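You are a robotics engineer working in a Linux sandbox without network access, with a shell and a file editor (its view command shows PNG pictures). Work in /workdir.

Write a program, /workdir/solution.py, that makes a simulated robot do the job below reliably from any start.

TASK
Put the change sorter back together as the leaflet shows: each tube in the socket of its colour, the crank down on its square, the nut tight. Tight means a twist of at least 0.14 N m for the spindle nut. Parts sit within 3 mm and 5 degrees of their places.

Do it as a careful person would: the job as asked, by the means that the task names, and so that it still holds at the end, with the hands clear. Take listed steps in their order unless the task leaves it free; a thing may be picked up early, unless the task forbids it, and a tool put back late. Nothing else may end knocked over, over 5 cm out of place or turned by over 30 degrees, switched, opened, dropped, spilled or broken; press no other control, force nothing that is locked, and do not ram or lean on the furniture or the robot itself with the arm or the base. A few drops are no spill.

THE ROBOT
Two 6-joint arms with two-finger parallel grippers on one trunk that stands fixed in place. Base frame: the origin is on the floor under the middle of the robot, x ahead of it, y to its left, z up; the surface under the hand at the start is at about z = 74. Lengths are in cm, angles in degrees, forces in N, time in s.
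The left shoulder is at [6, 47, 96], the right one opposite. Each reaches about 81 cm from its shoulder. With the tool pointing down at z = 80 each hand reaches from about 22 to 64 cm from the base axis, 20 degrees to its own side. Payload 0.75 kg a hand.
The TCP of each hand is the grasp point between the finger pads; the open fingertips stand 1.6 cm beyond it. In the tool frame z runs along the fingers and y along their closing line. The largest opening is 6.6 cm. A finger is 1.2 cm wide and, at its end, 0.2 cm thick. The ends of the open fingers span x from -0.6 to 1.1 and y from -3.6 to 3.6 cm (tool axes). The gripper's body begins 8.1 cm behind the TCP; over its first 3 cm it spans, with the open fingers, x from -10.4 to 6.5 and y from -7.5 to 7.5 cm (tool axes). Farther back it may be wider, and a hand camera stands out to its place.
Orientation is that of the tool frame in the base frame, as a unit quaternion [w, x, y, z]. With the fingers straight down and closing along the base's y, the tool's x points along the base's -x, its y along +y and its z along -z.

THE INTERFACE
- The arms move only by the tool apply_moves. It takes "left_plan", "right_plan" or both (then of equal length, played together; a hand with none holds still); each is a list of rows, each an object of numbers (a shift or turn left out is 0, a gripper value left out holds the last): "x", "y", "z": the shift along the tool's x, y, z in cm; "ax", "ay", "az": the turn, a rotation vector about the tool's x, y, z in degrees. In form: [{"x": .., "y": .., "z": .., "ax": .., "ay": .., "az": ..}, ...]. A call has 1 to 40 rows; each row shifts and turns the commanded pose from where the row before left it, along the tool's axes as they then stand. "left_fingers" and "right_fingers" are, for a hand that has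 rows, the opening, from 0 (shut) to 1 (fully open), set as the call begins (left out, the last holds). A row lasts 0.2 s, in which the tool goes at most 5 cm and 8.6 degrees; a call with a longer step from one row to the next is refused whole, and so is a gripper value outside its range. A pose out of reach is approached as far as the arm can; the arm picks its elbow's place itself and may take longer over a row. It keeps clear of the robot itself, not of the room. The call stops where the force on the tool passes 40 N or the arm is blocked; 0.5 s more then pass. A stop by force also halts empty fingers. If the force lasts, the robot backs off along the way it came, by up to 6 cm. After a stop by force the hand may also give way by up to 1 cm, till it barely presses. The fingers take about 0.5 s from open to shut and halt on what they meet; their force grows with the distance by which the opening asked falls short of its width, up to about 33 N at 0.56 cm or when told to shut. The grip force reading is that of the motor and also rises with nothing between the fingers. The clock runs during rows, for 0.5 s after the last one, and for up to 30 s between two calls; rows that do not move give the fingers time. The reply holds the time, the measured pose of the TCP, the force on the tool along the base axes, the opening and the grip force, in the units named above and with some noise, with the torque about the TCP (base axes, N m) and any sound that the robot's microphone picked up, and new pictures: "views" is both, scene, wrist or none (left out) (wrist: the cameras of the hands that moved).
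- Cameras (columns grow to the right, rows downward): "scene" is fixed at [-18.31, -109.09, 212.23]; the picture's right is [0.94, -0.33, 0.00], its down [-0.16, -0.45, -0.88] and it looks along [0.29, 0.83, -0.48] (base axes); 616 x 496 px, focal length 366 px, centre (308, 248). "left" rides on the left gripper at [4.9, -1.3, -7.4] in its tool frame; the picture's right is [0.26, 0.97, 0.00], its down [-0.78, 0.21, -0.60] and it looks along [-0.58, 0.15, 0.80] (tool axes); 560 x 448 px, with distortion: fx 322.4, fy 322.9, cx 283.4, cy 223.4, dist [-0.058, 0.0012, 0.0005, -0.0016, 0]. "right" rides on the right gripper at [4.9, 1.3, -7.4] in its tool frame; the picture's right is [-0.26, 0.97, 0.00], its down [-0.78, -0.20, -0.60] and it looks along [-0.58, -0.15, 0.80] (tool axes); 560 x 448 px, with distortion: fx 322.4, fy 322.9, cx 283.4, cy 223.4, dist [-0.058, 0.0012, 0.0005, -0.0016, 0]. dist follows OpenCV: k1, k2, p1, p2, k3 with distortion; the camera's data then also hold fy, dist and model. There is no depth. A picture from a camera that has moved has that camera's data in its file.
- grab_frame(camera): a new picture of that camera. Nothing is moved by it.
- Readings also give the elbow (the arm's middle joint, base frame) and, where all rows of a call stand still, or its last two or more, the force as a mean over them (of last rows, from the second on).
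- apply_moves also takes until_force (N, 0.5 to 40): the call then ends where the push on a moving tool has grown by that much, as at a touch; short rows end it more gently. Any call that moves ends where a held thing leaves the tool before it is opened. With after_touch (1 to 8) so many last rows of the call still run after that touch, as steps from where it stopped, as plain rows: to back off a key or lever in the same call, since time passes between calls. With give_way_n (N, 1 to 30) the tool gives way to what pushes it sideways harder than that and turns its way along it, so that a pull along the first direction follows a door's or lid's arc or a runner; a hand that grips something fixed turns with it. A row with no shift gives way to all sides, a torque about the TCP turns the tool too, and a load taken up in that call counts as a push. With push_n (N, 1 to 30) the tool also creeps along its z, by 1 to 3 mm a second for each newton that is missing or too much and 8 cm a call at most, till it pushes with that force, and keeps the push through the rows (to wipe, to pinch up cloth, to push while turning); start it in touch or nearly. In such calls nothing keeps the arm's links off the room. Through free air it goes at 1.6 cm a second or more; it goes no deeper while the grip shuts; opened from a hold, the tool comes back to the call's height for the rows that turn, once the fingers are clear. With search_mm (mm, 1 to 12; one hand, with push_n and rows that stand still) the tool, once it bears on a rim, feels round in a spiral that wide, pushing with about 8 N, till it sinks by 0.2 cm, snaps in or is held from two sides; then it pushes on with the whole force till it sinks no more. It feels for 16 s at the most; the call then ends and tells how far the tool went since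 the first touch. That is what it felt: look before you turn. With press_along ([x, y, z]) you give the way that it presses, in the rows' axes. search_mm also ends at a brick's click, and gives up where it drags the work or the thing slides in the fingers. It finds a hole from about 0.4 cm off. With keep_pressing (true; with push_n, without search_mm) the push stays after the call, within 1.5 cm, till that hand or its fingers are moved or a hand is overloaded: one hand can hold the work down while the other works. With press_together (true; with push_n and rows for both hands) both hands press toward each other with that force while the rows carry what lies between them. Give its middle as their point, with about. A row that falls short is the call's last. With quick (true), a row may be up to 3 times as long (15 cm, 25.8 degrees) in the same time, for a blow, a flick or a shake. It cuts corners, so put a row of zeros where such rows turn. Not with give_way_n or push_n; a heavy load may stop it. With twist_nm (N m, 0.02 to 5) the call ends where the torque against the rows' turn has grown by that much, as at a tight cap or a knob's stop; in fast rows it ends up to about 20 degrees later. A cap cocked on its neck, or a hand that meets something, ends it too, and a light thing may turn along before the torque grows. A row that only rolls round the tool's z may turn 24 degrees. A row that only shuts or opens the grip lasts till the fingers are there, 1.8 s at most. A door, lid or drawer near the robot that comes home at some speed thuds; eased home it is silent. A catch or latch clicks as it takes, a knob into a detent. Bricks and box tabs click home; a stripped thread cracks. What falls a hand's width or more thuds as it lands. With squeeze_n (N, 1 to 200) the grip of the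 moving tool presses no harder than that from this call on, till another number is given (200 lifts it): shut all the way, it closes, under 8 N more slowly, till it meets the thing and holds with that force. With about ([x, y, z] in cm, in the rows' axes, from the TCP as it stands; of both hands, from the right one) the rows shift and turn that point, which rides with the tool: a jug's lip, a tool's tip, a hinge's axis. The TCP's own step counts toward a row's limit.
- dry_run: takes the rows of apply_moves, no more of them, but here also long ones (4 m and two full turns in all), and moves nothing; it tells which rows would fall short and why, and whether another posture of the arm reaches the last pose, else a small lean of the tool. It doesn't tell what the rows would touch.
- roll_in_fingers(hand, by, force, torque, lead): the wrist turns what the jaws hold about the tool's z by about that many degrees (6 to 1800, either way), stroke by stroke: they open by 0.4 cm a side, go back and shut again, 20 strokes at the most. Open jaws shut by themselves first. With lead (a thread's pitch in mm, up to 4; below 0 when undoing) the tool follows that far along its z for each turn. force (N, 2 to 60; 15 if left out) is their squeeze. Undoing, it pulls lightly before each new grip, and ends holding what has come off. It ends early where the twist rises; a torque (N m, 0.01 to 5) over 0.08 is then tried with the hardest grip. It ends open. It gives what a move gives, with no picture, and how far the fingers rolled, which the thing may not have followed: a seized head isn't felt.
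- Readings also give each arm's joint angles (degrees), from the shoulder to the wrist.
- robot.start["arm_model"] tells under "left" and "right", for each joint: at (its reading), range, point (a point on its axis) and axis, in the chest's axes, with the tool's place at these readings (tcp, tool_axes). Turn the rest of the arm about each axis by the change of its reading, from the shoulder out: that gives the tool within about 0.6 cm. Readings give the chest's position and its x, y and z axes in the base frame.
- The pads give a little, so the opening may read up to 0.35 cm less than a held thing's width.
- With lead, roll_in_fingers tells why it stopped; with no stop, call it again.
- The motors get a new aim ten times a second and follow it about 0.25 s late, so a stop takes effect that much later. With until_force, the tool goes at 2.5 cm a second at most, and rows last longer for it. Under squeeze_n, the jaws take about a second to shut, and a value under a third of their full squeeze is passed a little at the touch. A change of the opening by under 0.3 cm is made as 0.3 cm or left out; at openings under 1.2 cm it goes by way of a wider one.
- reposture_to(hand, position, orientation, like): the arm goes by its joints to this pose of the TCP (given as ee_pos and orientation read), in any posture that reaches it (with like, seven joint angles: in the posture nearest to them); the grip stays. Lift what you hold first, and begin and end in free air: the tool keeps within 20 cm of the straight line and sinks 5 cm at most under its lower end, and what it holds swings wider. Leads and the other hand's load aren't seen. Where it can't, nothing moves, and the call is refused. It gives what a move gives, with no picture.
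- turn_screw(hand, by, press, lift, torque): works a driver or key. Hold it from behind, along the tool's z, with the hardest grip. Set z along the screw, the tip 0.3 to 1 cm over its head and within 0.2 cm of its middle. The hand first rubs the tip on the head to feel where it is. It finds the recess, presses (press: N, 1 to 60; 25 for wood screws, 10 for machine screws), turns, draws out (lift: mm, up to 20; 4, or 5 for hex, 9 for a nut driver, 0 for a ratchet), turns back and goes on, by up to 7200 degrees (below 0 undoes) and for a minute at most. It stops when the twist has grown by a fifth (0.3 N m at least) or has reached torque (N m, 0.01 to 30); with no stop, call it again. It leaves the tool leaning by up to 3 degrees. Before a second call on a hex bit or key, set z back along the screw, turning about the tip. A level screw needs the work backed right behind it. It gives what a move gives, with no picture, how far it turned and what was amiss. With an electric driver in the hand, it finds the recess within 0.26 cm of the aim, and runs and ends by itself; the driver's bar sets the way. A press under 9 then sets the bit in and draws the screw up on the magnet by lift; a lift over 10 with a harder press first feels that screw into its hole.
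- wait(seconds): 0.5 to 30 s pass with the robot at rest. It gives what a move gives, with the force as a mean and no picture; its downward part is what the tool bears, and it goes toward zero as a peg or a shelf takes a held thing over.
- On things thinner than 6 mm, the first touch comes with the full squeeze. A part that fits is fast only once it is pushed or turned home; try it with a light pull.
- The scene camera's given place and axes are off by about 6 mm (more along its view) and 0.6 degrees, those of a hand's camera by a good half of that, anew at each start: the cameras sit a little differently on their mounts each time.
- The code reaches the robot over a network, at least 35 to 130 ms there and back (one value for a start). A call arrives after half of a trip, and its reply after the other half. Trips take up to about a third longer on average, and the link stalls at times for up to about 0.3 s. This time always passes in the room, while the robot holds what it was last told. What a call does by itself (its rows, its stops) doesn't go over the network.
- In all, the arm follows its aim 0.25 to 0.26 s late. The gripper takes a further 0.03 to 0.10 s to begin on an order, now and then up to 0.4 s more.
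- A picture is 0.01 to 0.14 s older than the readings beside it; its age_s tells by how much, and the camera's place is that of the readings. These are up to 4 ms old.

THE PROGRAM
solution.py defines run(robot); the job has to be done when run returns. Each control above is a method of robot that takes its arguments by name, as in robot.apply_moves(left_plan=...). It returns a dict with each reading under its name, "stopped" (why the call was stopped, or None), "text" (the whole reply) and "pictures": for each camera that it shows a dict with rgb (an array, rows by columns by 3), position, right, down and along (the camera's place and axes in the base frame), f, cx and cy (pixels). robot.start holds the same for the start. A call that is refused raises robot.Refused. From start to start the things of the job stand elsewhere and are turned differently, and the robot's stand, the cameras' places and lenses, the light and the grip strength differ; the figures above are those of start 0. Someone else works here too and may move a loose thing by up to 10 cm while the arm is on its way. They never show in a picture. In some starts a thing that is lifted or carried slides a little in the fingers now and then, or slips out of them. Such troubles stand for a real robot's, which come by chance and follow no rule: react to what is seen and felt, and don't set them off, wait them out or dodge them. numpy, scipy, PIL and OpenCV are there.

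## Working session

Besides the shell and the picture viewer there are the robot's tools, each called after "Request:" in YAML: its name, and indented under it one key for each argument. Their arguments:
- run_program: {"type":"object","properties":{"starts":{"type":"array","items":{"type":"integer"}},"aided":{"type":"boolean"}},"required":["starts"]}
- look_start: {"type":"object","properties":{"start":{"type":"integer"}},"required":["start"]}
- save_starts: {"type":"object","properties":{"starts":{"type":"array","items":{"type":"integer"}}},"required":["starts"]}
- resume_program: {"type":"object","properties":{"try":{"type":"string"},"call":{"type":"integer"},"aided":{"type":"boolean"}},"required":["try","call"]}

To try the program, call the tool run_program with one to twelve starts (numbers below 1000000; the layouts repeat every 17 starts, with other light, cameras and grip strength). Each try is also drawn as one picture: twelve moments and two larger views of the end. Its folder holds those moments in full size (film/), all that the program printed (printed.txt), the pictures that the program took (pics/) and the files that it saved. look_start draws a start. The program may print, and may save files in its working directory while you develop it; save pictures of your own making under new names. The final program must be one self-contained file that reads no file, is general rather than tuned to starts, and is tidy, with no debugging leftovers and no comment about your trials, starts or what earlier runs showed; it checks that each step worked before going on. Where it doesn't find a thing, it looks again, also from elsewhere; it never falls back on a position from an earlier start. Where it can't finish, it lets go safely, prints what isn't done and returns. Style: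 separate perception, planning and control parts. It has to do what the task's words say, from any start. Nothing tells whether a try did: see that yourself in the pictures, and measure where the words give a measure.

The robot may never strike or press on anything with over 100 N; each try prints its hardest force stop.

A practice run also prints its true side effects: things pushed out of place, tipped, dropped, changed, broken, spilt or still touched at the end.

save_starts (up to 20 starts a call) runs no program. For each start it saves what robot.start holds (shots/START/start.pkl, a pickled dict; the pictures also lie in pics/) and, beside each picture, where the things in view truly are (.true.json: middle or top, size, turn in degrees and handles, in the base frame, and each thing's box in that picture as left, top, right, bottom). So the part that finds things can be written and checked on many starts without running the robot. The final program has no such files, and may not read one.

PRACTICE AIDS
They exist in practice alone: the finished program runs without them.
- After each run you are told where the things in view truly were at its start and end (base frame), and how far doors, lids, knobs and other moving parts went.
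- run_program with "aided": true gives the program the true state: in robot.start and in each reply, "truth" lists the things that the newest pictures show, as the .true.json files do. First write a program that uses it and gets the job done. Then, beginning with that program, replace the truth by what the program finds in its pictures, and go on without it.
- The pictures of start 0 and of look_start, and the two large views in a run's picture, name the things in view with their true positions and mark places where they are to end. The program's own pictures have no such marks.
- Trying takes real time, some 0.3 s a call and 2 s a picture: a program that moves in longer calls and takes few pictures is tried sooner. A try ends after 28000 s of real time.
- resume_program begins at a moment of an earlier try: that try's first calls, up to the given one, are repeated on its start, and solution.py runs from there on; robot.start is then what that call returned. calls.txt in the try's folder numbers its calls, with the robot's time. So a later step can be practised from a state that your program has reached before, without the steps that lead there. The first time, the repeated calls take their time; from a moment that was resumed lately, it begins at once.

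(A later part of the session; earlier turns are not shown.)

```bash
cd /workdir && cat src/d_world.py
```

```text
# =============================================================================
# Perception: where the hands and the parts truly are
# =============================================================================

TABLE_LEVEL = 74.0
WORK_AREA = np.array([[16, -56], [86, 62]])


def covariance(lengths, angles):
    """Covariance of a twist with these standard deviations."""
    return np.diag(np.r_[np.broadcast_to(lengths, 3), np.radians(np.broadcast_to(angles, 3))] ** 2)


def on_table(length, angle):
    return covariance((length, length, 0.005), (0.05, 0.05, angle))


class World:
    """A Kalman filter over the errors of both arms and the poses of the parts.

    Each pose is kept in the frame of its holder: the table, a hand or another part.
    """

    OFFSETS = np.array([1.3, 1.2, 1.1, 2.7, 2.2, 3.2])
    GIVE = np.array([0, 0.4, 0.6, 0.3, 0.3, 0])
    FLEX = np.array([0.1, 0.1, 0.12, 0.15, 0.15, 0.15])
    FLEX_TRAVEL = 40.0
    MODEL_ERROR = covariance(0.012, 0.12)

    def __init__(self, start):
        cameras = [hand + ' camera' for hand in HANDS]
        sizes = {**dict.fromkeys(HANDS, 18), **dict.fromkeys(['table', *cameras, *PARTS], 6)}
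        ends = np.cumsum(list(sizes.values()))
        self.slots = {name: slice(end - size, end) for (name, size), end in zip(sizes.items(), ends)}
        self.spread = np.zeros((ends[-1],) * 2)
        self.linkages = {hand: Linkage(hand) for hand in HANDS}
        self.holders, self.poses, self.joints, self.openings = {}, {}, {}, {}
        self.put('table', None, shift(z=TABLE_LEVEL), covariance((0, 0, 0.3), 0))
        for hand, camera in zip(HANDS, cameras):
            self.put(camera, hand, CAMERA_MOUNT[hand], covariance(0.25, 0.4))
            self.joints[hand] = read_joints(hand, start)
            self._block(hand)[:] = np.diag(np.r_[self.OFFSETS, self.GIVE, self.FLEX] ** 2)
        self.read(start)

    def _block(self, name):
        return self.spread[self.slots[name], self.slots[name]]

    def _map(self, name, rows):
        """Makes the errors of one name this linear function of all the errors."""
        change = np.eye(len(self.spread))
        change[self.slots[name]] = rows
        self.spread = change @ self.spread @ change.T

    def read(self, reply):
        """Takes in the readings of a reply."""
        for hand in HANDS:
            joints = read_joints(hand, reply)
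            kept = np.exp(-np.abs(joints - self.joints[hand]).max() / self.FLEX_TRAVEL)
            self.linkages[hand].errors[2] *= kept
            self._map(hand, np.eye(len(self.spread))[self.slots[hand]] * np.repeat([1, 1, kept], 6)[:, None])
            self._block(hand)[12:, 12:] += np.diag(self.FLEX ** 2) * (1 - kept ** 2)
            self.joints[hand], self.openings[hand] = joints, reply[hand + '_gripper_width']

    def locate(self, name):
        """A pose in the base frame, and the twist there that each of the errors gives it."""
        motion = np.zeros((6, len(self.spread)))
        if name is None:
            return np.eye(4), motion
        if name in HANDS:
            frames, pose = self.linkages[name].chain(self.joints[name])
            twists = joint_twists(frames)
            motion[:, self.slots[name]] = np.hstack([twists, twists * joint_loads(self.joints[name]), twists])
        else:
            holder, motion = self.locate(self.holders[name])
            pose = holder @ self.poses[name]
            motion[:, self.slots[name]] = adjoint(pose)
        return pose, motion

    def between(self, frame, name):
        """A pose in the frame of another, and the twist in its own axes that each error gives it."""
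        (origin, origin_motion), (pose, motion) = self.locate(frame), self.locate(name)
        return inverse(origin) @ pose, adjoint(inverse(pose)) @ (motion - origin_motion)

    def pose(self, name, frame=None):
        return self.between(frame, name)[0]

    def doubt(self, name, frame=None):
        """Covariance of a pose in the frame of another."""
        motion = self.between(frame, name)[1]
        return motion @ self.spread @ motion.T

    def knows(self, name):
        """Whether the place of a thing, and of all that holds it, is known."""
        return name is None or name in HANDS or (name in self.holders and self.knows(self.holders[name]))

    def parts(self):
        return [name for name in PARTS if self.knows(name)]

    def put(self, name, holder, pose, spread):
        self.holders[name], self.poses[name] = holder, pose
        self._map(name, 0)
        self._block(name)[:] = spread

    def forget(self, name):
        del self.holders[name], self.poses[name]

    def loosen(self, name, spread):
        self._block(name)[:] += spread

    def play(self, name, slide, give=0.0):
        """Covariance of how a held part slides and swings on the pads, and how they give."""
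        carry = adjoint(inverse(self.poses[name]) @ shift(z=0.7))
        return carry @ covariance((slide, give, slide), (10 * give, 25 * slide, 10 * give)) @ carry.T

    def hand_over(self, name, holder, spread):
        """Gives a part, where it is, to another holder."""
        self.poses[name], motion = self.between(holder, name)
        self.holders[name] = holder
        self._map(name, motion)
        self.loosen(name, spread)

    def observe(self, frame, name, pose, information, gradient=0):
        """Takes in what is known of a pose in the frame of another."""
        total, identity = np.zeros(len(self.spread)), np.eye(len(self.spread))
        for _ in range(3):
            estimate, motion = self.between(frame, name)
            pull = motion.T @ (gradient - information @ pose_twist(inverse(pose) @ estimate))
            damping = np.linalg.inv(identity + self.spread @ motion.T @ information @ motion)
            step = damping @ (self.spread @ pull - total)
            total += step
            for hand in HANDS:
                self.linkages[hand].errors += step[self.slots[hand]].reshape(3, 6)
            for body in self.poses:
                self.poses[body] = self.poses[body] @ twist_pose(step[self.slots[body]])
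        spread = damping @ self.spread
        self.spread = (spread + spread.T) / 2

    def take_in(self, hand, name, sighting):
        """Takes in a sighting by a hand's camera, trusting it no more than the models deserve."""
        share = np.linalg.inv(np.eye(6) + sighting.information @ self.MODEL_ERROR)
        self.observe(hand + ' camera', name, sighting.pose, share @ sighting.information, share @ sighting.gradient)

    def balls(self, hand):
        """Centres and radii of balls that cover an arm, without its fingers."""
        return self.linkages[hand].balls(self.joints[hand], BODY_BALLS)


def is_good(seen):
    return seen is not None and seen.edges > 0.42 and seen.colours > 0.5


class Vision:
    """Finds the parts in the hand cameras' pictures and keeps the world up to date."""

    def __init__(self, world, start):
        self.world = world
        self.lenses = {hand: Lens(start['pictures'][hand]) for hand in HANDS}
        self.greys = {hand: [] for hand in HANDS}
        self.misses = dict.fromkeys(PARTS, 0)
        self.random = np.random.default_rng(0)
        self.log = []

    def develop(self, hand, data):
        """The picture that a hand's camera has just taken."""
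        lens, world, rgb = self.lenses[hand], self.world, data['rgb']
        if len(self.greys[hand]) < 7:
            bare = np.isinf(lens.cover([(inverse(CAMERA_MOUNT[hand]), world.openings[hand])], 12))
            self.greys[hand].append(np.median(rgb[bare][::7], 0))
        picture = Picture(hand, lens, rgb, np.median(self.greys[hand], 0))
        self.mask_robot(picture)
        return picture

    def mask_robot(self, picture):
        world, camera = self.world, picture.hand + ' camera'
        centres, radii = world.balls(OTHER_HAND[picture.hand])
        picture.cover = picture.lens.cover([(world.pose(hand, camera), world.openings[hand]) for hand in HANDS], 3,
                                           zip(transform(inverse(world.pose(camera)), centres), radii))

    def calibrate(self, picture):
        """Finds how the camera sits on its hand from the empty fingers."""
        world, hand = self.world, picture.hand
        fingers, expected = Fingers(world.openings[hand]), world.pose(hand, hand + ' camera')
        spread = world.doubt(hand, hand + ' camera') + World.MODEL_ERROR
        picture.cover = np.full_like(picture.cover, np.inf)
        pose, _ = seek_outline(fingers, expected, spread, picture, (), self.random)
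        sighting = fit_outline(fingers, pose, expected, spread, picture, (), (12, 6, 3))
        if sighting and sighting.edges > 0.5:
            world.take_in(hand, hand, sighting)
        self.mask_robot(picture)
        return sighting

    def others(self, picture, name, pose):
        """The parts that may hide some of a part at this pose, in the camera's frame."""
        shape, bodies = PARTS[name].shape, []
        middle = transform(pose, shape.centre[None])[0]
        for other in self.world.parts():
            body, place = PARTS[other].shape, self.world.pose(other, picture.hand + ' camera')
            centre = transform(place, body.centre[None])[0]
            nearest = middle * np.clip(centre @ middle / (middle @ middle), 0, 1)
            if other != name and np.linalg.norm(centre - nearest) < shape.radius + body.radius:
                bodies.append((body, place))
        return bodies

    def sight(self, picture, name, slack=0):
        """Fits a known part to the picture, near where it is thought to be."""
        camera, shape = picture.hand + ' camera', PARTS[name].shape
        expected = self.world.pose(name, camera)
        spread = self.world.doubt(name, camera) + 4 * World.MODEL_ERROR + slack
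        others = self.others(picture, name, expected)
        pose, score = seek_outline(shape, expected, spread, picture, others, self.random)
        return fit_outline(shape, pose, expected, spread, picture, others) if np.isfinite(score) else None

    def track(self, picture, name):
        """Follows a part; tells if it is where it should be, or None if the picture cannot tell."""
        world = self.world
        if np.linalg.norm(world.pose(name, picture.hand + ' camera')[:3, 3]) > 62:
            return None
        seen = self.sight(picture, name)
        if seen is None or seen.shown < 0.12:
            return None
        if seen.edges < 0.58 or not is_good(seen):
            holder = world.holders[name]
            slack = (world.play(name, 0.3, 0.03) if holder in HANDS else
                     on_table(0.8, 6) if holder == 'table' else covariance(0.35, 5))
            loose = self.sight(picture, name, slack)
            if is_good(loose) and loose.shown > 0.3 and loose.edges > seen.edges + 0.09:
                world.loosen(name, slack)
                seen = loose
        self.log.append((picture.hand, name, seen))
        if is_good(seen):
            world.take_in(picture.hand, name, seen)
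            return True
        return False if seen.shown > 0.55 else None

    def seeds(self, picture, name):
        """Places over the table, not yet taken, at which the picture shows a part's key colour."""
        world, (colour, key, _) = self.world, PARTS[name].key
        camera = world.pose(picture.hand + ' camera', 'table')
        middles, areas = picture.blobs(colour, 25)
        if not len(areas):
            return []
        rays = picture.lens.rays(middles) @ camera[:3, :3].T
        depths = (key[2] - camera[2, 3]) / np.minimum(rays[:, 2], -1e-3)
        places = camera[:3, 3] + depths[:, None] * rays
        shares = areas * (depths / picture.lens.focal[0]) ** 2 / PARTS[name].patch
        usable = ((depths < 70) & (shares > 0.15) & (shares < 3.5)
                  & ((places[:, :2] > WORK_AREA[0]) & (places[:, :2] < WORK_AREA[1])).all(1))
        for other in world.parts():
            if other != name:
                local, shape = transform(world.pose('table', other), places), PARTS[other].shape
                usable &= ((local < shape.low - 0.3) | (local > shape.high + 0.3))[:, :2].any(1)
        return places[usable][:4]

    def discover(self, picture, name):
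        """The best sighting of a part standing anywhere on the table, and its pose there."""
        part, camera = PARTS[name], picture.hand + ' camera'
        table = self.world.pose('table', camera)
        eye, from_key, slack = inverse(table)[:3, 3], inverse(shift(*part.key[1])), part.key[2]
        guesses = []
        for place, yaw in product(self.seeds(picture, name), range(0, part.symmetry, 20)):
            guess = shift(*place) @ turn('z', yaw) @ from_key
            carry, ray = adjoint(inverse(guess)), unit(place - eye) @ guess[:3, :3]
            free = carry @ self.world.doubt('table', camera) @ carry.T + on_table(30, 9)
            across = (np.eye(3) - np.outer(ray, ray)) @ adjoint(from_key)[:3] / slack
            spread = np.linalg.inv(np.linalg.inv(free) + across.T @ across)
            others = self.others(picture, name, table @ guess)
            guesses.append((*seek_outline(part.shape, table @ guess, spread, picture, others, self.random),
                            spread, others))
        sightings = []
        for pose, _, spread, others in sorted(guesses, key=lambda guess: -guess[1])[:3]:
            pose, _ = seek_outline(part.shape, pose, spread / 3, picture, others, self.random)
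            sightings.append(fit_outline(part.shape, pose, pose, spread, picture, others))
        return max(filter(None, sightings), key=lambda seen: seen.edges * seen.colours * seen.shown ** 0.3, default=None)

    def find(self, picture, name):
        """Seeks a part anywhere on the table; tells if it was found."""
        world, seen = self.world, self.discover(picture, name)
        if not (is_good(seen) and seen.colours > 0.7 and seen.shown > (0.5 if name == 'base' else 0.8)):
            return False
        pose = world.pose(picture.hand + ' camera', 'table') @ seen.pose
        world.put(name, 'table', shift(*pose[:2, 3]) @ turn('z', yaw_of(pose)), on_table(20, 30))
        world.take_in(picture.hand, name, seen)
        if name == 'stand' and 'shield' not in world.poses:
            world.put('shield', 'stand', shift(z=STAND_FLOOR), covariance((0.3, 0.05, 0.03), (2, 0.3, 0.5)))
        return True

    def update(self, pictures):
        """Follows the known parts and seeks the missing ones; returns the names of those seen."""
        world, verdicts = self.world, {}
        for picture in pictures:
            for name in sorted(PARTS, key=lambda name: -PARTS[name].patch):
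                if world.knows(name):
                    verdicts.setdefault(name, []).append(self.track(picture, name))
                elif name not in world.poses and name != 'shield' and (name == 'base' or world.knows('base')):
                    verdicts.setdefault(name, []).append(self.find(picture, name) or None)
        for name, verdict in verdicts.items():
            self.misses[name] = 0 if any(verdict) else self.misses[name] + verdict.count(False)
        return {name for name, verdict in verdicts.items() if any(verdict)}
```

```bash
cd /workdir && cat src/e_planning.py src/f_control.py
```

```text
# =============================================================================
# Planning
# =============================================================================

APPROACH = 7.0      # how far behind a grasp the hand stops to look
LIFT = 4.0          # how far a part is lifted from where it stood
HOVER = 1.2         # how far above its first touch a part is held to be looked at
OPEN_ROOM = 2.2     # how far from everything a hand stays while it travels

# The spans of distance, and of angle from the vertical, from which to look.
ViewStyle = namedtuple('ViewStyle', 'distances slants may_stay')
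SURVEY_VIEW = ViewStyle((38, 46), (0, 30), False)
CLOSE_VIEW = ViewStyle((22, 36), (5, 35), False)
SIDE_VIEW = ViewStyle((20, 42), (35, 75), True)

# offset: how the part's frame is turned, by its symmetry or by tipping it, for the grasp.
Transfer = namedtuple('Transfer', 'cost hand grasp offset seat')


class Obstacles:
    """The table, and the bodies and balls that a hand has to keep clear of."""

    def __init__(self, table, bodies, balls=None):
        self.table, self.bodies, self.balls = table, bodies, balls

    def clearance(self, centres, radii):
        """Least gap, up to 3 cm, that each set of balls leaves to the obstacles."""
        points = centres.reshape(-1, 3)
        radii = np.broadcast_to(radii, centres.shape[:-1]).ravel()
        gaps = np.minimum(points[:, 2] - self.table + 0.4 - radii, 3.0)
        for shape, pose in self.bodies:
            local = transform(inverse(pose), points)
            near = np.flatnonzero(((local > shape.low - 3 - radii[:, None])
                                   & (local < shape.high + 3 + radii[:, None])).all(1))
            gaps[near] = np.minimum(gaps[near], shape.distance(local[near]) - radii[near])
        if self.balls is not None:
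            for centre, radius in zip(*self.balls):
                gaps = np.minimum(gaps, np.linalg.norm(points - centre, axis=1) - radii - radius - 3.0)
        return gaps.reshape(centres.shape[:-1]).min(-1)

    def hides(self, points, eye):
        """Which of the points something hides from the eye."""
        rays = unit(eye - points)
        hidden = np.zeros(len(points), bool)
        for shape, pose in self.bodies:
            local = transform(inverse(pose), np.vstack([points + 0.5 * rays, eye]))
            hidden |= shape.hides(local[:-1], local[-1])
        if self.balls is not None:
            offsets = self.balls[0][:, None] - points
            along = np.clip((offsets * rays).sum(2), 0, np.linalg.norm(eye - points, axis=1))
            misses = np.linalg.norm(offsets - along[..., None] * rays, axis=2)
            hidden |= (misses < self.balls[1][:, None] + 0.4).any(0)
        return hidden

    def arm_clearance(self, linkage, joints, carried):
        return self.clearance(*linkage.balls(joints, carried))


def equivalents(pose, period):
    """The pose turned about its z by each multiple of the period."""
    return pose @ turn('z', np.arange(0, 360, period))


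def posture_cost(linkage, tools):
    """Cost of holding the tool at these poses: infinite out of reach, high near its ends."""
    joints = linkage.solve(tools)
    margin = joint_margin(joints)
    cost = 12 / (np.maximum(margin, 0) + 1) + (joints[..., 3] / 90) ** 2
    return np.where(margin > 0.3, cost, np.inf)


def station_costs(linkage, grasps, poses, rise, obstacles=None, letting_go=False):
    """Cost of each grasp (rows) on a part at each pose (columns), with the way to and from it."""
    tools = poses[None] @ np.array([grasp.pose for grasp in grasps])[:, None]
    stops = np.array([tools, tools @ shift(z=-2.5), tools @ shift(z=-APPROACH), shift(z=rise) @ tools])
    costs = posture_cost(linkage, stops).max(0)
    if obstacles is not None:
        openings = np.array([release_opening(grasp.width) if letting_go else grasp.opening for grasp in grasps])
        for opening in np.unique(openings):
            chosen = np.isfinite(costs) & (openings == opening)[:, None]
            joints = linkage.solve(stops[:, chosen])
            room = obstacles.arm_clearance(linkage, joints, hand_balls(opening)).min(0)
            costs[chosen] += np.where(room > 0.02, 4 * np.maximum(1 - room / 0.8, 0) ** 2, np.inf)
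    return costs


def release_opening(width):
    return max(width + 0.6, 1.3)


def rise_over(seat):
    """How far above its place a part is held to be looked at."""
    return max(seat.ledges, default=0) + HOVER


def seat_costs(linkage, grasps, host, seat, obstacles=None):
    """Cost of each grasp (rows) at each of a seat's equal places (columns)."""
    targets = equivalents(host @ seat.pose @ shift(z=seat.slide), seat.turns)
    return station_costs(linkage, grasps, targets, rise_over(seat) - seat.slide, obstacles, letting_go=True)


def plan_transfer(linkages, part, pose, host, seat, obstacles, tips=(0,)):
    """The best hand and grasp to take a part from its pose to a seat, tipping it by one of the tips."""
    offsets = np.concatenate(equivalents(about((0, 0, STRIP_LEVEL), turn('x', tips))[:, None], part.symmetry))
    tip_costs = np.repeat(np.abs(tips) / 2, len(offsets) // len(tips))
    best = Transfer(np.inf, None, None, None, seat)
    for linkage in linkages:
        picks = station_costs(linkage, part.grasps, pose @ offsets, LIFT, obstacles) + tip_costs
        usable = np.flatnonzero(np.isfinite(picks.min(1)))
        if len(usable):
            grasps, picks = [part.grasps[i] for i in usable], picks[usable]
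            costs = (0.5 * picks.min(1) + seat_costs(linkage, grasps, host, seat, obstacles).min(1)
                     + [grasp.cost for grasp in grasps])
            i = costs.argmin()
            if costs[i] < best.cost:
                best = Transfer(costs[i], linkage.hand, grasps[i], offsets[picks[i].argmin()], seat)
    return best


def free_spots(part, obstacles, random):
    """Some poses on the table, in its frame, where a part can stand with room all round."""
    spots = np.array([(x, y, 0) for x in np.arange(27, 56, 2.0) for y in np.arange(-42, 43, 2.0)])
    extent = np.linalg.norm(part.shape.samples[:, :2], axis=1).max()
    room = Obstacles(0, obstacles.bodies).clearance((spots + [0, 0, obstacles.table + 1])[:, None], extent + 1)
    return shift(*random.permutation(spots[room > 2.0])[:70].T)


def plan_relay(linkages, part, pose, host, seat, obstacles, random):
    """A transfer to a spot on the table from which a second one reaches the seat."""
    table = shift(z=obstacles.table)
    spots = equivalents(free_spots(part, obstacles, random)[:, None], ROUND)
    legs = np.full((2, spots.shape[0] * spots.shape[1]), np.inf)
    for linkage in linkages:
        ends = (station_costs(linkage, part.grasps, equivalents(pose, part.symmetry), LIFT, obstacles),
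                seat_costs(linkage, part.grasps, host, seat, obstacles))
        for leg, end in zip(legs, ends):
            costs = end.min(1) + [grasp.cost for grasp in part.grasps]
            chosen = [i for i in np.argsort(costs)[:40] if np.isfinite(costs[i])]
            if chosen:
                middle = station_costs(linkage, [part.grasps[i] for i in chosen], table @ np.concatenate(spots), LIFT)
                np.minimum(leg, (middle + costs[chosen, None]).min(0), out=leg)
    totals = legs.reshape(2, len(spots), -1, part.symmetry // ROUND).min(2).sum(0)
    best = Transfer(np.inf, None, None, None, seat)
    for i in np.argsort(totals.min(1))[:8]:
        spot = spots[i, totals[i].argmin()]
        first = plan_transfer(linkages, part, pose, table, Seat('table', spot, part.symmetry), obstacles)
        cost = max(first.cost, plan_transfer(linkages, part, table @ spot, host, seat, obstacles).cost)
        if cost < best.cost:
            best = first._replace(cost=cost)
    return best


def plan_route(linkage, start, goal, carried, obstacles):
    """Way points in joint angles that lead clear of the obstacles to the goal, or None."""
    def room(first, second):
        return obstacles.arm_clearance(linkage, linkage.line(first, second, 1.5, 5.0), carried).min()

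    def gateways(joints):
        """Postures in the open that are easily reached from this one."""
        tool, here = linkage.tool(joints), obstacles.arm_clearance(linkage, joints, carried)
        inward = unit(SHOULDER[linkage.hand][:2] - tool[:2, 3])
        options = linkage.solve(np.array([shift(*(back * inward), up) @ tool @ shift(z=-draw)
                                          for up, back, draw in product((0, 3, 7, 12, 18, 26), (0, 7, 16), (0, 6))]))
        options[0] = joints
        options = options[joint_margin(options) > min(joint_margin(joints) - 0.1, 1)]
        options = options[obstacles.arm_clearance(linkage, options, carried) > OPEN_ROOM + 0.2]
        return [option for option in options if room(joints, option) > min(here - 0.35, 1.5)]

    routes = [[out, into] for out, into in product(gateways(start), gateways(goal))]
    routes.sort(key=lambda route: np.linalg.norm(np.diff([start, *route, goal], axis=0)[:, :5], axis=1).sum())
    routes = routes[:20] + routes[20::5] + [[out, resting_joints(linkage), into] for out, into in routes[::11]]
    for route in routes:
        if all(room(first, second) > OPEN_ROOM for first, second in zip(route, route[1:])):
            return route + [goal]
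    return None


def resting_joints(linkage):
    return linkage.solve(shift(24, 48 * SIDE[linkage.hand], 108) @ DOWN)


def plan_view(linkage, joints, lens, points, weights, style, obstacles, random, across=None):
    """Joint angles, best first, at which the hand's camera sees the most of the points.

    With across, the place of another camera, views that cross its line of sight are preferred.
    """
    count, middle = 5000, np.average(points, 0, weights)
    aims = points[random.choice(len(points), count, p=weights / weights.sum())]
    aims += random.uniform(0, 1, (count, 1)) * (middle - aims)
    cameras = (shift(*aims.T) @ turn('z', random.uniform(0, 360, count))
               @ turn('y', 180 - random.uniform(*style.slants, count))
               @ turn('z', random.uniform(0, 360, count))
               @ shift(z=-random.uniform(*style.distances, count))
               @ turn('x', random.uniform(-18, 4, count)))
    mount = CAMERA_MOUNT[linkage.hand]
    angles = linkage.solve(cameras @ inverse(mount))
    usable = (joint_margin(angles) > 8) & (cameras[:, 0, 3] > 22) & (np.abs(cameras[:, 1, 3]) < 58)
    usable[usable] = obstacles.arm_clearance(linkage, angles[usable], hand_balls(FULL_OPENING)) > 2.9
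    angles = angles[usable]
    if style.may_stay and obstacles.arm_clearance(linkage, joints, hand_balls(FULL_OPENING)) > 2.0:
        angles = np.vstack([angles, joints])
    cameras = linkage.tool(angles) @ mount

    sights = cameras[:, None, :3, 3] - points
    ranges = np.linalg.norm(sights, axis=2)
    slants = np.degrees(np.arccos(sights[..., 2] / ranges))
    fingers = lens.cover([(inverse(mount), FULL_OPENING)], 12)
    worth = (weights * lens.sees(transform(inverse(cameras), points), fingers, 15)
             * np.minimum(style.distances[0] / ranges, 1) * (slants < style.slants[1] + 18))
    travel = np.abs(angles - joints).max(1, initial=0)
    ease = np.where(travel > 0, 1 - travel / 500, 1.2)
    if across is not None:
        crossing = np.cross(unit(cameras[:, :3, 3] - middle), unit(across - middle))
        ease *= 0.3 + np.linalg.norm(crossing, axis=1)
    scores = {i: ease[i] * (worth[i] * ~obstacles.hides(points, cameras[i, :3, 3])).sum()
              for i in np.argsort(-worth.sum(1) * ease)[:60]}
    return [angles[i] for i in sorted(scores, key=scores.get, reverse=True)[:6]]


# =============================================================================
# Control
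# =============================================================================

class Trouble(Exception):
    """A step did not go as planned."""


class Arm:
    """Drives one soft arm in joint angles, making up for its sag and its friction."""

    SAG = np.array([0, 1.3, 0.5, 0, 0, 0])
    FRICTION = np.array([0.25, 0.3, 0.3, 0.2, 0.25, 0.2])
    LOADED_FRICTION = np.array([0, 0.5, 0.25, 0, 0, 0])
    COMMAND_LOW = np.array([-174, -103, 15, -174, -104, -174])
    COMMAND_HIGH = np.array([174, 69.8, 177, 174, 125, 174])

    def __init__(self, robot, hand, on_reply):
        self.robot, self.hand, self.on_reply = robot, hand, on_reply
        self.nominal = Linkage(hand)
        # By joint: what its sag and its friction differ from the model, and the covariance of the two.
        self.lags = np.zeros((6, 2))
        self.lag_spread = np.tile(np.diag([0.3, 0.15]) ** 2, (6, 1, 1))
        self.reply = robot.start
        self.command = self.joints = read_joints(hand, robot.start)

    def note(self, reply):
        self.reply, self.joints = reply, read_joints(self.hand, reply)
        self.opening = reply[self.hand + '_gripper_width']
        self.on_reply(reply)

    def _command_for(self, joints, heading=0):
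        loads = joint_loads(joints)
        sag = self.SAG * loads + self.lags[:, 0]
        friction = self.FRICTION + self.LOADED_FRICTION * np.abs(loads) + self.lags[:, 1]
        return np.clip(joints - sag + friction * heading, self.COMMAND_LOW, self.COMMAND_HIGH)

    def _learn(self, start, goal, heading):
        """Corrects each moved joint's sag and friction by where it came to rest."""
        travel = np.abs(goal - start)
        self.lag_spread += np.diag([0.2, 0.06]) ** 2 * min(travel[:5].max() / 40 + 0.004, 1)
        for joint in np.flatnonzero(np.abs(heading) == 1):
            row, spread = np.array([1, -heading[joint]]), self.lag_spread[joint]
            gain = spread @ row / (row @ spread @ row + 0.17 ** 2)
            self.lags[joint] += gain * np.clip(self.joints[joint] - goal[joint], -1, 1)
            self.lag_spread[joint] -= np.outer(gain, row @ spread)

    def take_over(self):
        """Sets the commanded pose outright, to where it holds the arm as it stands."""
        self.command = self._command_for(self.joints)
        pose = self.nominal.tool(self.command)
        orientation = np.roll(Rotation.from_matrix(pose[:3, :3]).as_quat(), 1)
        self.note(self.robot.reposture_to(hand=self.hand, position=pose[:3, 3].tolist(),
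                                           orientation=orientation.tolist()))

    def _rows_to(self, command):
        """Rows from the last commanded pose to this one."""
        rows = []
        for joints in self.nominal.line(self.command, command, 4.8, 8.3):
            twist = pose_twist(inverse(self.nominal.tool(self.command)) @ self.nominal.tool(joints))
            values = np.r_[twist[:3], np.degrees(twist[3:])].tolist()
            rows.append(dict(zip(('x', 'y', 'z', 'ax', 'ay', 'az'), values)))
            self.command = joints
        return rows

    def _send(self, rows, **options):
        for first in range(0, len(rows), 40):
            last = first + 40 >= len(rows)
            chosen = {key: value for key, value in options.items() if last or key != 'views'}
            self.note(self.robot.apply_moves(**{self.hand + '_plan': rows[first:first + 40]}, **chosen))
            stop = self.reply['stopped']
            if stop:
                self.take_over()
                raise Trouble(f'the {self.hand} arm was stopped ({stop})')

    def follow(self, path, dwell=1, learn=True, relax=True, **options):
        """Moves through these joint angles, one to a row, then eases off so that no joint creeps on."""
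        start, rows, heading = self.joints, [], np.zeros(6)
        for previous, joints in zip([start, *path], path):
            heading = np.clip(heading + (joints - previous) / 0.12, -1, 1)
            rows += self._rows_to(self._command_for(joints, heading))
        rows += [{}] * dwell
        if relax:
            rows += self._rows_to(self._command_for(path[-1]))
        self._send(rows, **options)
        if learn:
            self._learn(start, path[-1], heading)

    def hold(self, rows=1, **options):
        """Stands still for some rows."""
        self._send([{}] * rows, **options)

    def set_fingers(self, opening, **options):
        self.hold(3, **{self.hand + '_fingers': min(opening / FULL_OPENING, 1.0)}, **options)
```

```bash
cd /workdir && cat src/g_job.py; cat dev/rec.py dev/mk.sh dev/e11.py dev/e12.py dev/e13.py
```

```text
# =============================================================================
# Control: both arms, with their cameras, among the parts
# =============================================================================

class Workbench:
    """Looks, and moves either hand clear of everything that is known to be on the table."""

    UNSEEN = Shape(9, Box((20, 95), (-70, 70), (0, SPINDLE_TOP + 0.5), GLASS))
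    LEAFLET = Shape(9, Box((70, 100), (-60, 18), (0, 27), GLASS))

    def __init__(self, robot):
        self.robot = robot
        self.world = World(robot.start)
        self.vision = Vision(self.world, robot.start)
        self.arms = {hand: Arm(robot, hand, self.world.read) for hand in HANDS}
        self.random = np.random.default_rng(1)
        self.surveyed = False

    def held(self, hand):
        return [name for name in self.world.parts() if self.world.holders[name] == hand]

    def obstacles(self, hand=None, without=()):
        """What is in the way of a hand; with no hand, the things alone."""
        world, table = self.world, self.world.pose('table')
        bodies = [(PARTS[name].shape, world.pose(name)) for name in world.parts()
                  if name not in without and world.holders[name] != hand]
        bodies += [(self.LEAFLET, table)] + [(self.UNSEEN, table)] * (not self.surveyed)
        balls = None
        if hand:
            other = OTHER_HAND[hand]
            balls = world.linkages[other].balls(world.joints[other], hand_balls(world.openings[other], coarse=True))
        return Obstacles(table[2, 3], bodies, balls)

    def carried(self, hand, opening=None):
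        """Balls, in the tool's axes, that cover a hand and what it holds."""
        balls = [hand_balls(max(opening or 0, self.world.openings[hand]))]
        for name in self.held(hand):
            points = transform(self.world.pose(name, hand), PARTS[name].shape.samples)
            balls.append(np.c_[points, np.full(len(points), 0.2)])
        return np.vstack(balls)

    def look(self, *hands):
        """Takes and reads pictures; returns the names of the parts that were seen."""
        reply = self.robot.apply_moves(views='wrist', **{hand + '_plan': [{}] for hand in hands})
        for arm in self.arms.values():
            arm.note(reply)
        for name in self.held('left') + self.held('right'):
            self.world.loosen(name, self.world.play(name, 0.04))
        self.pictures = [self.vision.develop(hand, reply['pictures'][hand]) for hand in hands]
        if not self.surveyed:
            for picture in self.pictures:
                self.vision.calibrate(picture)
        return self.vision.update(self.pictures)

    def travel(self, hand, goal, opening=None, yield_way=True):
        """Takes an arm round the obstacles to these joint angles; tells if there was a way."""
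        arm, linkage, other = self.arms[hand], self.world.linkages[hand], OTHER_HAND[hand]
        carried, obstacles = self.carried(hand, opening), self.obstacles(hand)
        crowded = Obstacles(0, [], obstacles.balls).arm_clearance(linkage, goal, carried) < 1.0
        route = None if crowded else plan_route(linkage, arm.joints, goal, carried, obstacles)
        if route is None:
            return (yield_way and self.travel(other, resting_joints(self.world.linkages[other]), yield_way=False)
                    and self.travel(hand, goal, opening, yield_way=False))
        path = []
        for leg, (first, second) in enumerate(zip([arm.joints, *route], route)):
            if np.abs(second - first).max() > 0.01:
                line = linkage.line(first, second, 2.2 if leg in (0, len(route) - 1) else 4.2, 7.4)
                path += [(first + line[0]) / 2, *line[:-1], (np.vstack([first, line])[-2] + second) / 2, second]
        fingers = {} if opening is None else {hand + '_fingers': opening / FULL_OPENING}
        arm.follow(path or [goal], **fingers)
        return True

    def glide(self, hand, pose, step=1.5, **options):
        """Moves a tool straight to a pose."""
        linkage, start = self.world.linkages[hand], self.world.pose(hand)
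        twist = pose_twist(inverse(start) @ pose)
        count = int(np.max(np.divide(gap(start, pose), [step, 3 * step]))) + 1
        path = linkage.solve(np.array([start @ twist_pose(twist * (i + 1) / count) for i in range(count)]))
        if joint_margin(path).min() < -4:
            raise Trouble(f'the {hand} hand cannot reach far enough')
        self.arms[hand].follow(path, **options)

    def settle(self, hand, pose, tolerance, point=(0, 0, 0), tries=3):
        """Glides to a pose, and corrects until a point of the tool is near enough its place."""
        for _ in range(tries):
            self.glide(hand, pose)
            if gap(pose @ shift(*point), self.world.pose(hand) @ shift(*point))[0] < tolerance:
                break

    def view(self, hand, points, weights, style, across=None, opening=FULL_OPENING):
        """Brings a hand's camera to where it sees the points; tells if it got there."""
        views = plan_view(self.world.linkages[hand], self.arms[hand].joints, self.vision.lenses[hand],
                          points, weights, style, self.obstacles(hand), self.random, across)
        return any(joints is self.arms[hand].joints or np.allclose(joints, self.arms[hand].joints)
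                   or self.travel(hand, joints, opening, yield_way=False) for joints in views)

    def rest(self, hand):
        return self.travel(hand, resting_joints(self.world.linkages[hand]))

    def survey(self, names, least_views=0):
        """Looks over the table from changing places until these parts are found."""
        world = self.world
        spots = np.array([(x, y, TABLE_LEVEL + 2) for x in np.arange(24, 82, 4) for y in np.arange(-52, 58, 4)])
        coverage = np.zeros(len(spots))
        for count in range(24):
            if count >= least_views and all(name in world.poses for name in names):
                return
            hand = HANDS[count // 3 % 2]
            if count % 3 == 0:
                self.rest(OTHER_HAND[hand])
            weights = 0.3 ** coverage * (spots[:, 1] * SIDE[hand] > -8) + 1e-9
            if 'base' not in world.poses:
                weights *= 1 + 5 * (np.abs(spots[:, 1]) < 14)
            self.view(hand, spots, weights, SURVEY_VIEW, opening=FULL_OPENING - 1.2 * (count % 2))
            self.look(hand)
            for name in world.parts():
                if self.vision.misses[name] >= 2 and world.holders.get(name) == 'table':
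                    self.lose(name)
            camera = world.pose(hand + ' camera')
            local = transform(inverse(camera), spots)
            ranges = np.linalg.norm(local, axis=1)
            coverage += (self.pictures[0].lens.sees(local, self.pictures[0].cover, 25) * np.minimum(45 / ranges, 1) ** 2
                         * (camera[2, 3] - spots[:, 2] > 0.66 * ranges))
        raise Trouble('not found: ' + ', '.join(name for name in names if name not in world.poses))

    def lose(self, name):
        """Forgets where a part and all on it are."""
        for other in [other for other in self.world.parts() if self.world.rests_on(other, name)]:
            self.world.forget(other)
            self.vision.misses[other] = 0

    def inspect(self, hand, name, style=CLOSE_VIEW):
        """Looks closely at a part; tells if it was seen."""
        points = transform(self.world.pose(name), PARTS[name].shape.samples)
        points = points[::len(points) // 80 + 1]
        return self.view(hand, points, np.ones(len(points)), style) and name in self.look(hand)


# =============================================================================
# Control: the steps of the job
# =============================================================================

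class Assembly:
    """Takes each part to its seat."""

    def __init__(self, bench):
        self.bench, self.world = bench, bench.world

    def prepare(self):
        bench = self.bench
        for arm in bench.arms.values():
            arm.take_over()
        bench.look(*HANDS)
        bench.survey(PARTS, least_views=6)
        bench.surveyed = True

    def seat_pose(self, name):
        return self.world.pose(SEATS[name].host) @ SEATS[name].pose

    def plan(self, name):
        seat, world = SEATS[name], self.world
        return plan_transfer(world.linkages.values(), PARTS[name], world.pose(name),
                             equivalents(self.seat_pose(name), seat.turns), seat.travel + HOVER,
                             self.bench.obstacles(without=[name]))

    def pick(self, name, transfer):
        """Takes hold of a part and lifts it clear."""
        bench, world, hand, grasp = self.bench, self.world, transfer.hand, transfer.grasp
        arm = bench.arms[hand]
        world.spin(name, yaw_of(inverse(world.pose(name)) @ transfer.source))

        def tool(back):
            return world.pose(name) @ grasp.pose @ shift(z=-back)

        if not bench.travel(hand, world.linkages[hand].solve(tool(APPROACH)), grasp.opening):
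            raise Trouble(f'no way to the {name}')
        for back in (3.5, 0):
            if name not in bench.look(hand):
                raise Trouble(f'the {name} is not where it was')
            bench.settle(hand, tool(back), 0.15)
        miss = pose_twist(world.pose(name, hand) @ grasp.pose) * [1, 0, 1, 0, 1, 0]
        arm.set_fingers(0)
        note('grip', name, arm.opening, grasp.width, pose_twist(world.pose(name, hand) @ grasp.pose))
        if not grasp.width - 0.45 < arm.opening < grasp.width + 0.3:
            raise Trouble(f'the fingers missed the {name}')
        world.put(name, hand, twist_pose(miss) @ inverse(grasp.pose), 0)
        world.loosen(name, world.play(name, 0.15, 0.04))
        bench.glide(hand, shift(z=4.0) @ world.pose(hand), 1.0)
        bench.look(hand)

    def tool_for(self, name, place):
        """The pose of the tool that puts the held part at this place."""
        return place @ self.world.pose(self.world.holders[name], name)

    def bring(self, name):
        """Carries the held part over its seat and brings the other camera to watch."""
        bench, world, seat = self.bench, self.world, SEATS[name]
        hand = world.holders[name]
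        linkage, other = world.linkages[hand], OTHER_HAND[hand]
        grasp = Grasp(world.pose(hand, name), 0, 0, 0)
        turns = np.arange(0, 360, seat.turns)
        costs = station_costs(linkage, [grasp], self.seat_pose(name) @ turn('z', turns), seat.travel + HOVER,
                              np.array([max(world.openings[hand] + RELEASE_GAP, 1.3)]), bench.obstacles(without=[name]))
        self.target = seat.pose @ turn('z', turns[costs.argmin()])
        note('bring', name, costs.min())
        stops = linkage.solve(np.array([self.tool_at(name, seat.travel + rise) for rise in np.arange(2 * HOVER, 12)]))
        room = bench.obstacles(without=[name]).arm_clearance(linkage, stops, bench.carried(hand))
        if not bench.travel(hand, stops[(np.minimum(room, OPEN_ROOM + 0.3) - 9 * (joint_margin(stops) < 0)).argmax()]):
            raise Trouble(f'no way to the seat of the {name}')
        bench.look(hand)
        bench.glide(hand, self.tool_at(name, seat.travel + HOVER))
        self.watch(name, other)

    def watch(self, name, observer):
        bench, world = self.bench, self.world
        own = transform(world.pose(name), PARTS[name].shape.samples)
        base = transform(world.pose('base'), PARTS['base'].shape.samples)
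        own, base = own[::len(own) // 60 + 1], base[::len(base) // 90 + 1]
        nearness = 1 / (3 + np.linalg.norm(base - world.pose(name)[:3, 3], axis=1)) ** 2
        return bench.view(observer, np.vstack([own, base]), np.r_[np.full(len(own), 1 / len(own)), nearness / nearness.sum()],
                          SIDE_VIEW, world.pose(OTHER_HAND[observer] + ' camera')[:3, 3])

    def tool_at(self, name, height, aside=(0, 0)):
        return self.tool_for(name, self.world.pose(SEATS[name].host) @ self.target @ shift(*aside, height))

    def offset(self, name):
        """The part's twist from its place."""
        return pose_twist(inverse(self.target) @ self.world.pose(name, SEATS[name].host))

    def insert(self, name):
        bench, world, seat = self.bench, self.world, SEATS[name]
        hand = world.holders[name]
        for attempt in range(12):
            bench.look(*HANDS)
            note('hover', name, self.offset(name), np.sqrt(np.diag(world.doubt(name, seat.host))))
            bench.settle(hand, self.tool_at(name, seat.travel + 0.4), 0.12, world.pose(name, hand)[:3, 3])
            if attempt == 0:
                continue
            bench.glide(hand, self.tool_at(name, max(seat.travel - 0.7, 0)), 0.3, learn=False)
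            note('peck', name, self.offset(name))
            if self.offset(name)[2] < seat.travel - 0.4:
                break
        else:
            raise Trouble(f'the {name} does not go in')
        bench.glide(hand, self.tool_at(name, -0.3), 0.5, learn=False)
        bench.look(*HANDS)
        note('down', name, self.offset(name))

    def release(self, name):
        bench, world, seat = self.bench, self.world, SEATS[name]
        hand = world.holders[name]
        bench.arms[hand].set_fingers(max(world.openings[hand] + RELEASE_GAP + 0.2, 1.3))
        world.put(name, seat.host, self.target, covariance(0.1, 1.5))
        bench.glide(hand, world.pose(hand) @ shift(z=-APPROACH), 1.0)
        bench.look(*HANDS)
        note('seated', name, self.offset(name))

    def fit(self, name):
        transfer = self.plan(name)
        if transfer.hand is None:
            raise Trouble(f'no grasp for the {name}')
        self.pick(name, transfer)
        self.bring(name)
        checkpoint('hover ' + name)
        self.insert(name)
        self.release(name)

# ---- dev only: recorder, checkpoints
import pickle as _pk, time as _tm, os as _os, glob as _gl, traceback as _tb, copy as _cp
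np.set_printoptions(precision=2,suppress=True,linewidth=200)
class Rec:
    def __init__(s,robot):
        s._r=robot;s.Refused=robot.Refused;s.start=robot.start;s.n=0;s.f=open('rec.pkl','wb');s.t0=_tm.time();s._put('start',{},robot.start)
    def _put(s,name,kw,r):
        r=dict(r);s.clock=r.get('clock',0);s.last=r
        if r.get('pictures'): r['pictures']={k:{**v,'rgb':cv2.imencode('.png',v['rgb'],[cv2.IMWRITE_PNG_COMPRESSION,1])[1]} for k,v in r['pictures'].items()}
        _pk.dump((name,kw,r,_tm.time()-s.t0),s.f);s.f.flush()
    def note(s,tag,x): _pk.dump(('note',tag,x,_tm.time()-s.t0),s.f);s.f.flush()
    def __getattr__(s,name):
        def call(**kw):
            s.n+=1;r=getattr(s._r,name)(**kw);s._put(name,kw,r);return r
        return call
_G={}
def _fmt(x):
    if isinstance(x,np.ndarray) and x.shape==(6,): return '[%.2f %.2f %.2f | %.1f %.1f %.1f]'%(*x[:3],*np.degrees(x[3:]))
    return '%.2f'%x if isinstance(x,float) else str(x)
def note(*a):
    r=_G['robot'];open('log.txt','a').write('%3d %4.0f '%(r.n,r.clock)+' '.join(map(_fmt,a))+'\n')
def _plain(o,skip=()):
    return {k:v for k,v in o.__dict__.items() if k not in skip}
def _state():
    j=_G['job'];b=j.bench;w=b.world
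    return dict(world=_plain(w,['linkages']),errors={h:w.linkages[h].errors for h in HANDS},vision=_plain(b.vision,['world','lenses','log']),
      lenses={h:_plain(b.vision.lenses[h]) for h in HANDS},arms={h:_plain(b.arms[h],['robot','on_reply','nominal','reply']) for h in HANDS},
      bench=_plain(b,['robot','world','vision','arms','pictures']),job=_plain(j,['bench','world']))
def _restore(robot,S):
    class R0: pass
    r0=R0();r0.start=dict(robot.start);r0.start['pictures']={h:dict(f=1,cx=1,cy=1,rgb=np.zeros((2,2,3))) for h in HANDS}
    b=Workbench(r0);j=Assembly(b);b.robot=robot;w=b.world;w.__dict__.update(S['world']);b.vision.__dict__.update(S['vision']);b.__dict__.update(S['bench']);j.__dict__.update(S['job'])
    for h in HANDS: w.linkages[h].errors=S['errors'][h];b.vision.lenses[h].__dict__.update(S['lenses'][h]);b.arms[h].__dict__.update(S['arms'][h]);b.arms[h].robot=robot
    return j
def checkpoint(tag):
    r=_G['robot'];_pk.dump(_state(),open('cp_%d.pkl'%r.n,'wb'));note('CHECKPOINT',tag)
_look0=Workbench.look
def _look(self,*hands):
    self.vision.log=[];r=_look0(self,*hands);rb=_G['robot'];w=self.world
    rb.note('look',dict(n=rb.n,state=_state(),log=[(h,n,tuple(s)) for h,n,s in self.vision.log]))
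    open('looks.txt','a').write('%3d '%rb.n+' '.join('%s:%s %.2f/%.2f/%.2f%s'%(h[0],n[:4],s.shown,s.edges,s.colours,'' if is_good(s) else '!') for h,n,s in self.vision.log)+'\n')
    return r
Workbench.look=_look
def begin(robot,resume=None):
    robot=_G['robot']=Rec(robot)
    if resume:
        robot.n=resume[1];j=_restore(robot,_pk.load(open(_gl.glob('/workdir/runs/%s*'%resume[0])[0]+'/cp_%d.pkl'%resume[1],'rb')))
    else: j=Assembly(Workbench(robot))
    _G['job']=j;return j
#!/bin/sh
cd /workdir; cat src/*.py dev/rec.py $1 > solution.py; python3 -c "import ast;ast.parse(open('solution.py').read())"
def run(robot):
    j=begin(robot)
    try:
        j.prepare();checkpoint('surveyed')
        for n in list(SEATS)[:9]: j.fit(n);checkpoint('done '+n)
    except Trouble as e: note('TROUBLE',e)
    except Exception: note(_tb.format_exc())
def run(robot):
    c=round(robot.start['clock']);cp={257:('018_start27',122),301:('018_start20',143),79:('018_start27',29),298:('018_start22',135)}
    key=min(cp,key=lambda k:abs(k-c));j=begin(robot,cp[key]);b=j.bench;w=j.world;rng=np.random.default_rng(key)
    name=(b.held('left')+b.held('right'))[0];hand=w.holders[name];seat=SEATS[name];arm=b.arms[hand];L=w.linkages[hand];R=_G['robot']
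    def at(h,aside,tilt): return j.tool_for(name,w.pose(seat.host)@j.target@shift(*aside,h)@twist_pose(np.r_[0,0,0,np.radians(tilt)]))
    try:
        w.loosen(name,w.play(name,2));b.look(*HANDS);b.look(*HANDS)
        P=w.pose(seat.host)@j.target;out=unit(np.r_[P[:2,3]-SHOULDER[hand][:2],0]@P[:3,:3])[:2];tan=np.array([-out[1],out[0]])
        for k in range(54):
            mode=k%3;e=rng.normal(0,.07,2)
            if key==257 and mode==1: mode=0
            if name=='shield':
                tilt=[np.zeros(3),np.array([0,2.,0]),np.array([6.,2,0])][mode];dip=[0,.29,.29][mode]
                a=e+[(0,0),(-.15,0),(-.15,.15)][mode];z=e+[(0,0),(0,0),(0,-.1)][mode]-.25*out
            else:
                t=[0,6,-6][mode];tilt=np.r_[tan*t,0];dip=.06*(t!=0)
                a=e+out*[0,-.17,.17][mode];z=e+out*[-.25,-.15,-.45][mode]
            top=seat.travel+dip
            b.glide(hand,at(top+.6,a,tilt),.5,learn=False);b.look(*HANDS)
            b.glide(hand,at(top+.45,a,tilt),.5);o0=j.offset(name)
            path=L.solve(np.array([at(top+.25,a,tilt),at(top+.05,a,tilt),at(top-.15,a+(z-a)/3,tilt),at(top-.35,a+(z-a)*2/3,tilt),at(top-.6,z,tilt)]))
            arm.follow(path,learn=False);o1=j.offset(name);b.look(*HANDS);o2=j.offset(name)
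            note('trial',mode,e,o0,o1,o2);R.note('trial',(mode,e,out,o0,o1,o2,seat.travel))
    except Trouble as e: note('TROUBLE',e)
    except Exception: note(_tb.format_exc())
def regrip(w,name):
    h=w.holders[name];T=w.pose(h,name);y=np.array([0,np.sign(T[1,1]),0]);z=unit(T[:3,2]*[1,0,1]);T[:3,:3]=np.c_[np.cross(y,z),y,z];T[1,3]=0
    w.put(name,h,inverse(T),0);w.loosen(name,w.play(name,.15,.04))
def run(robot):
    c=round(robot.start['clock']);cp={301:('018_start20',143),298:('018_start22',135)}
    key=min(cp,key=lambda k:abs(k-c));j=begin(robot,cp[key]);b=j.bench;w=j.world;rng=np.random.default_rng(key)
    name=(b.held('left')+b.held('right'))[0];hand=w.holders[name];seat=SEATS[name];arm=b.arms[hand];L=w.linkages[hand];R=_G['robot']
    def at(x,y,h,rx=0,ry=0): return j.tool_for(name,w.pose(seat.host)@j.target@shift(x,y,h+seat.travel)@twist_pose(np.r_[0,0,0,np.radians([rx,ry,0])]))
    try:
        regrip(w,name);b.look(*HANDS);b.look(*HANDS)
        P=w.pose(seat.host)@j.target;out=unit(np.r_[P[:2,3]-SHOULDER[hand][:2],0]@P[:3,:3])[:2];s=np.sign(out[1])
        for k in range(48):
            mode=k%3
            S=[[(0,0,.45,0,0),(0,0,.25,0,0),(0,0,0,0,0),(0,0,-.3,0,0),(0,0,-.6,0,0),(0,0,-.8,0,0)],
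               [(0,.17,.45,7,0),(0,.17,.25,7,0),(0,.17,0,7,0),(0,.1,-.25,7,0),(0,-.05,-.45,7,0),(0,-.2,-.5,7,0),(0,-.1,-.6,4,0),(0,0,-.8,2,0)],
               [(-.17,.17,.7,7,1.5),(-.17,.17,.45,7,1.5),(-.17,.17,.2,7,1.5),(-.17,.1,-.05,7,1.5),(-.17,-.05,-.25,7,1.5),(-.17,-.2,-.3,7,1.5),(0,-.1,-.4,5,1),(.2,0,-.5,4,.5),(.1,0,-.6,3,0),(0,0,-.8,2,0)]][mode]
            S=np.array(S)*[1,s,1,s,1];S[:,:2]+=.42*np.minimum(S[:,2:3]-S[0,2]+.45,0).clip(-.6,0)*out
            b.glide(hand,at(*(S[0]+[0,0,.3,0,0])),.5,learn=False);b.look(*HANDS)
            b.glide(hand,at(*S[0]),.5);o0=j.offset(name)
            arm.follow(L.solve(np.array([at(*q) for q in S[1:]])),learn=False);o1=j.offset(name);w.loosen(name,w.play(name,.08));b.look(*HANDS);o2=j.offset(name)
            note('trial',mode,o0,o1,o2);R.note('trial',(mode,np.zeros(2),out,o0,o1,o2,seat.travel))
    except Trouble as e: note('TROUBLE',e)
    except Exception: note(_tb.format_exc())
```

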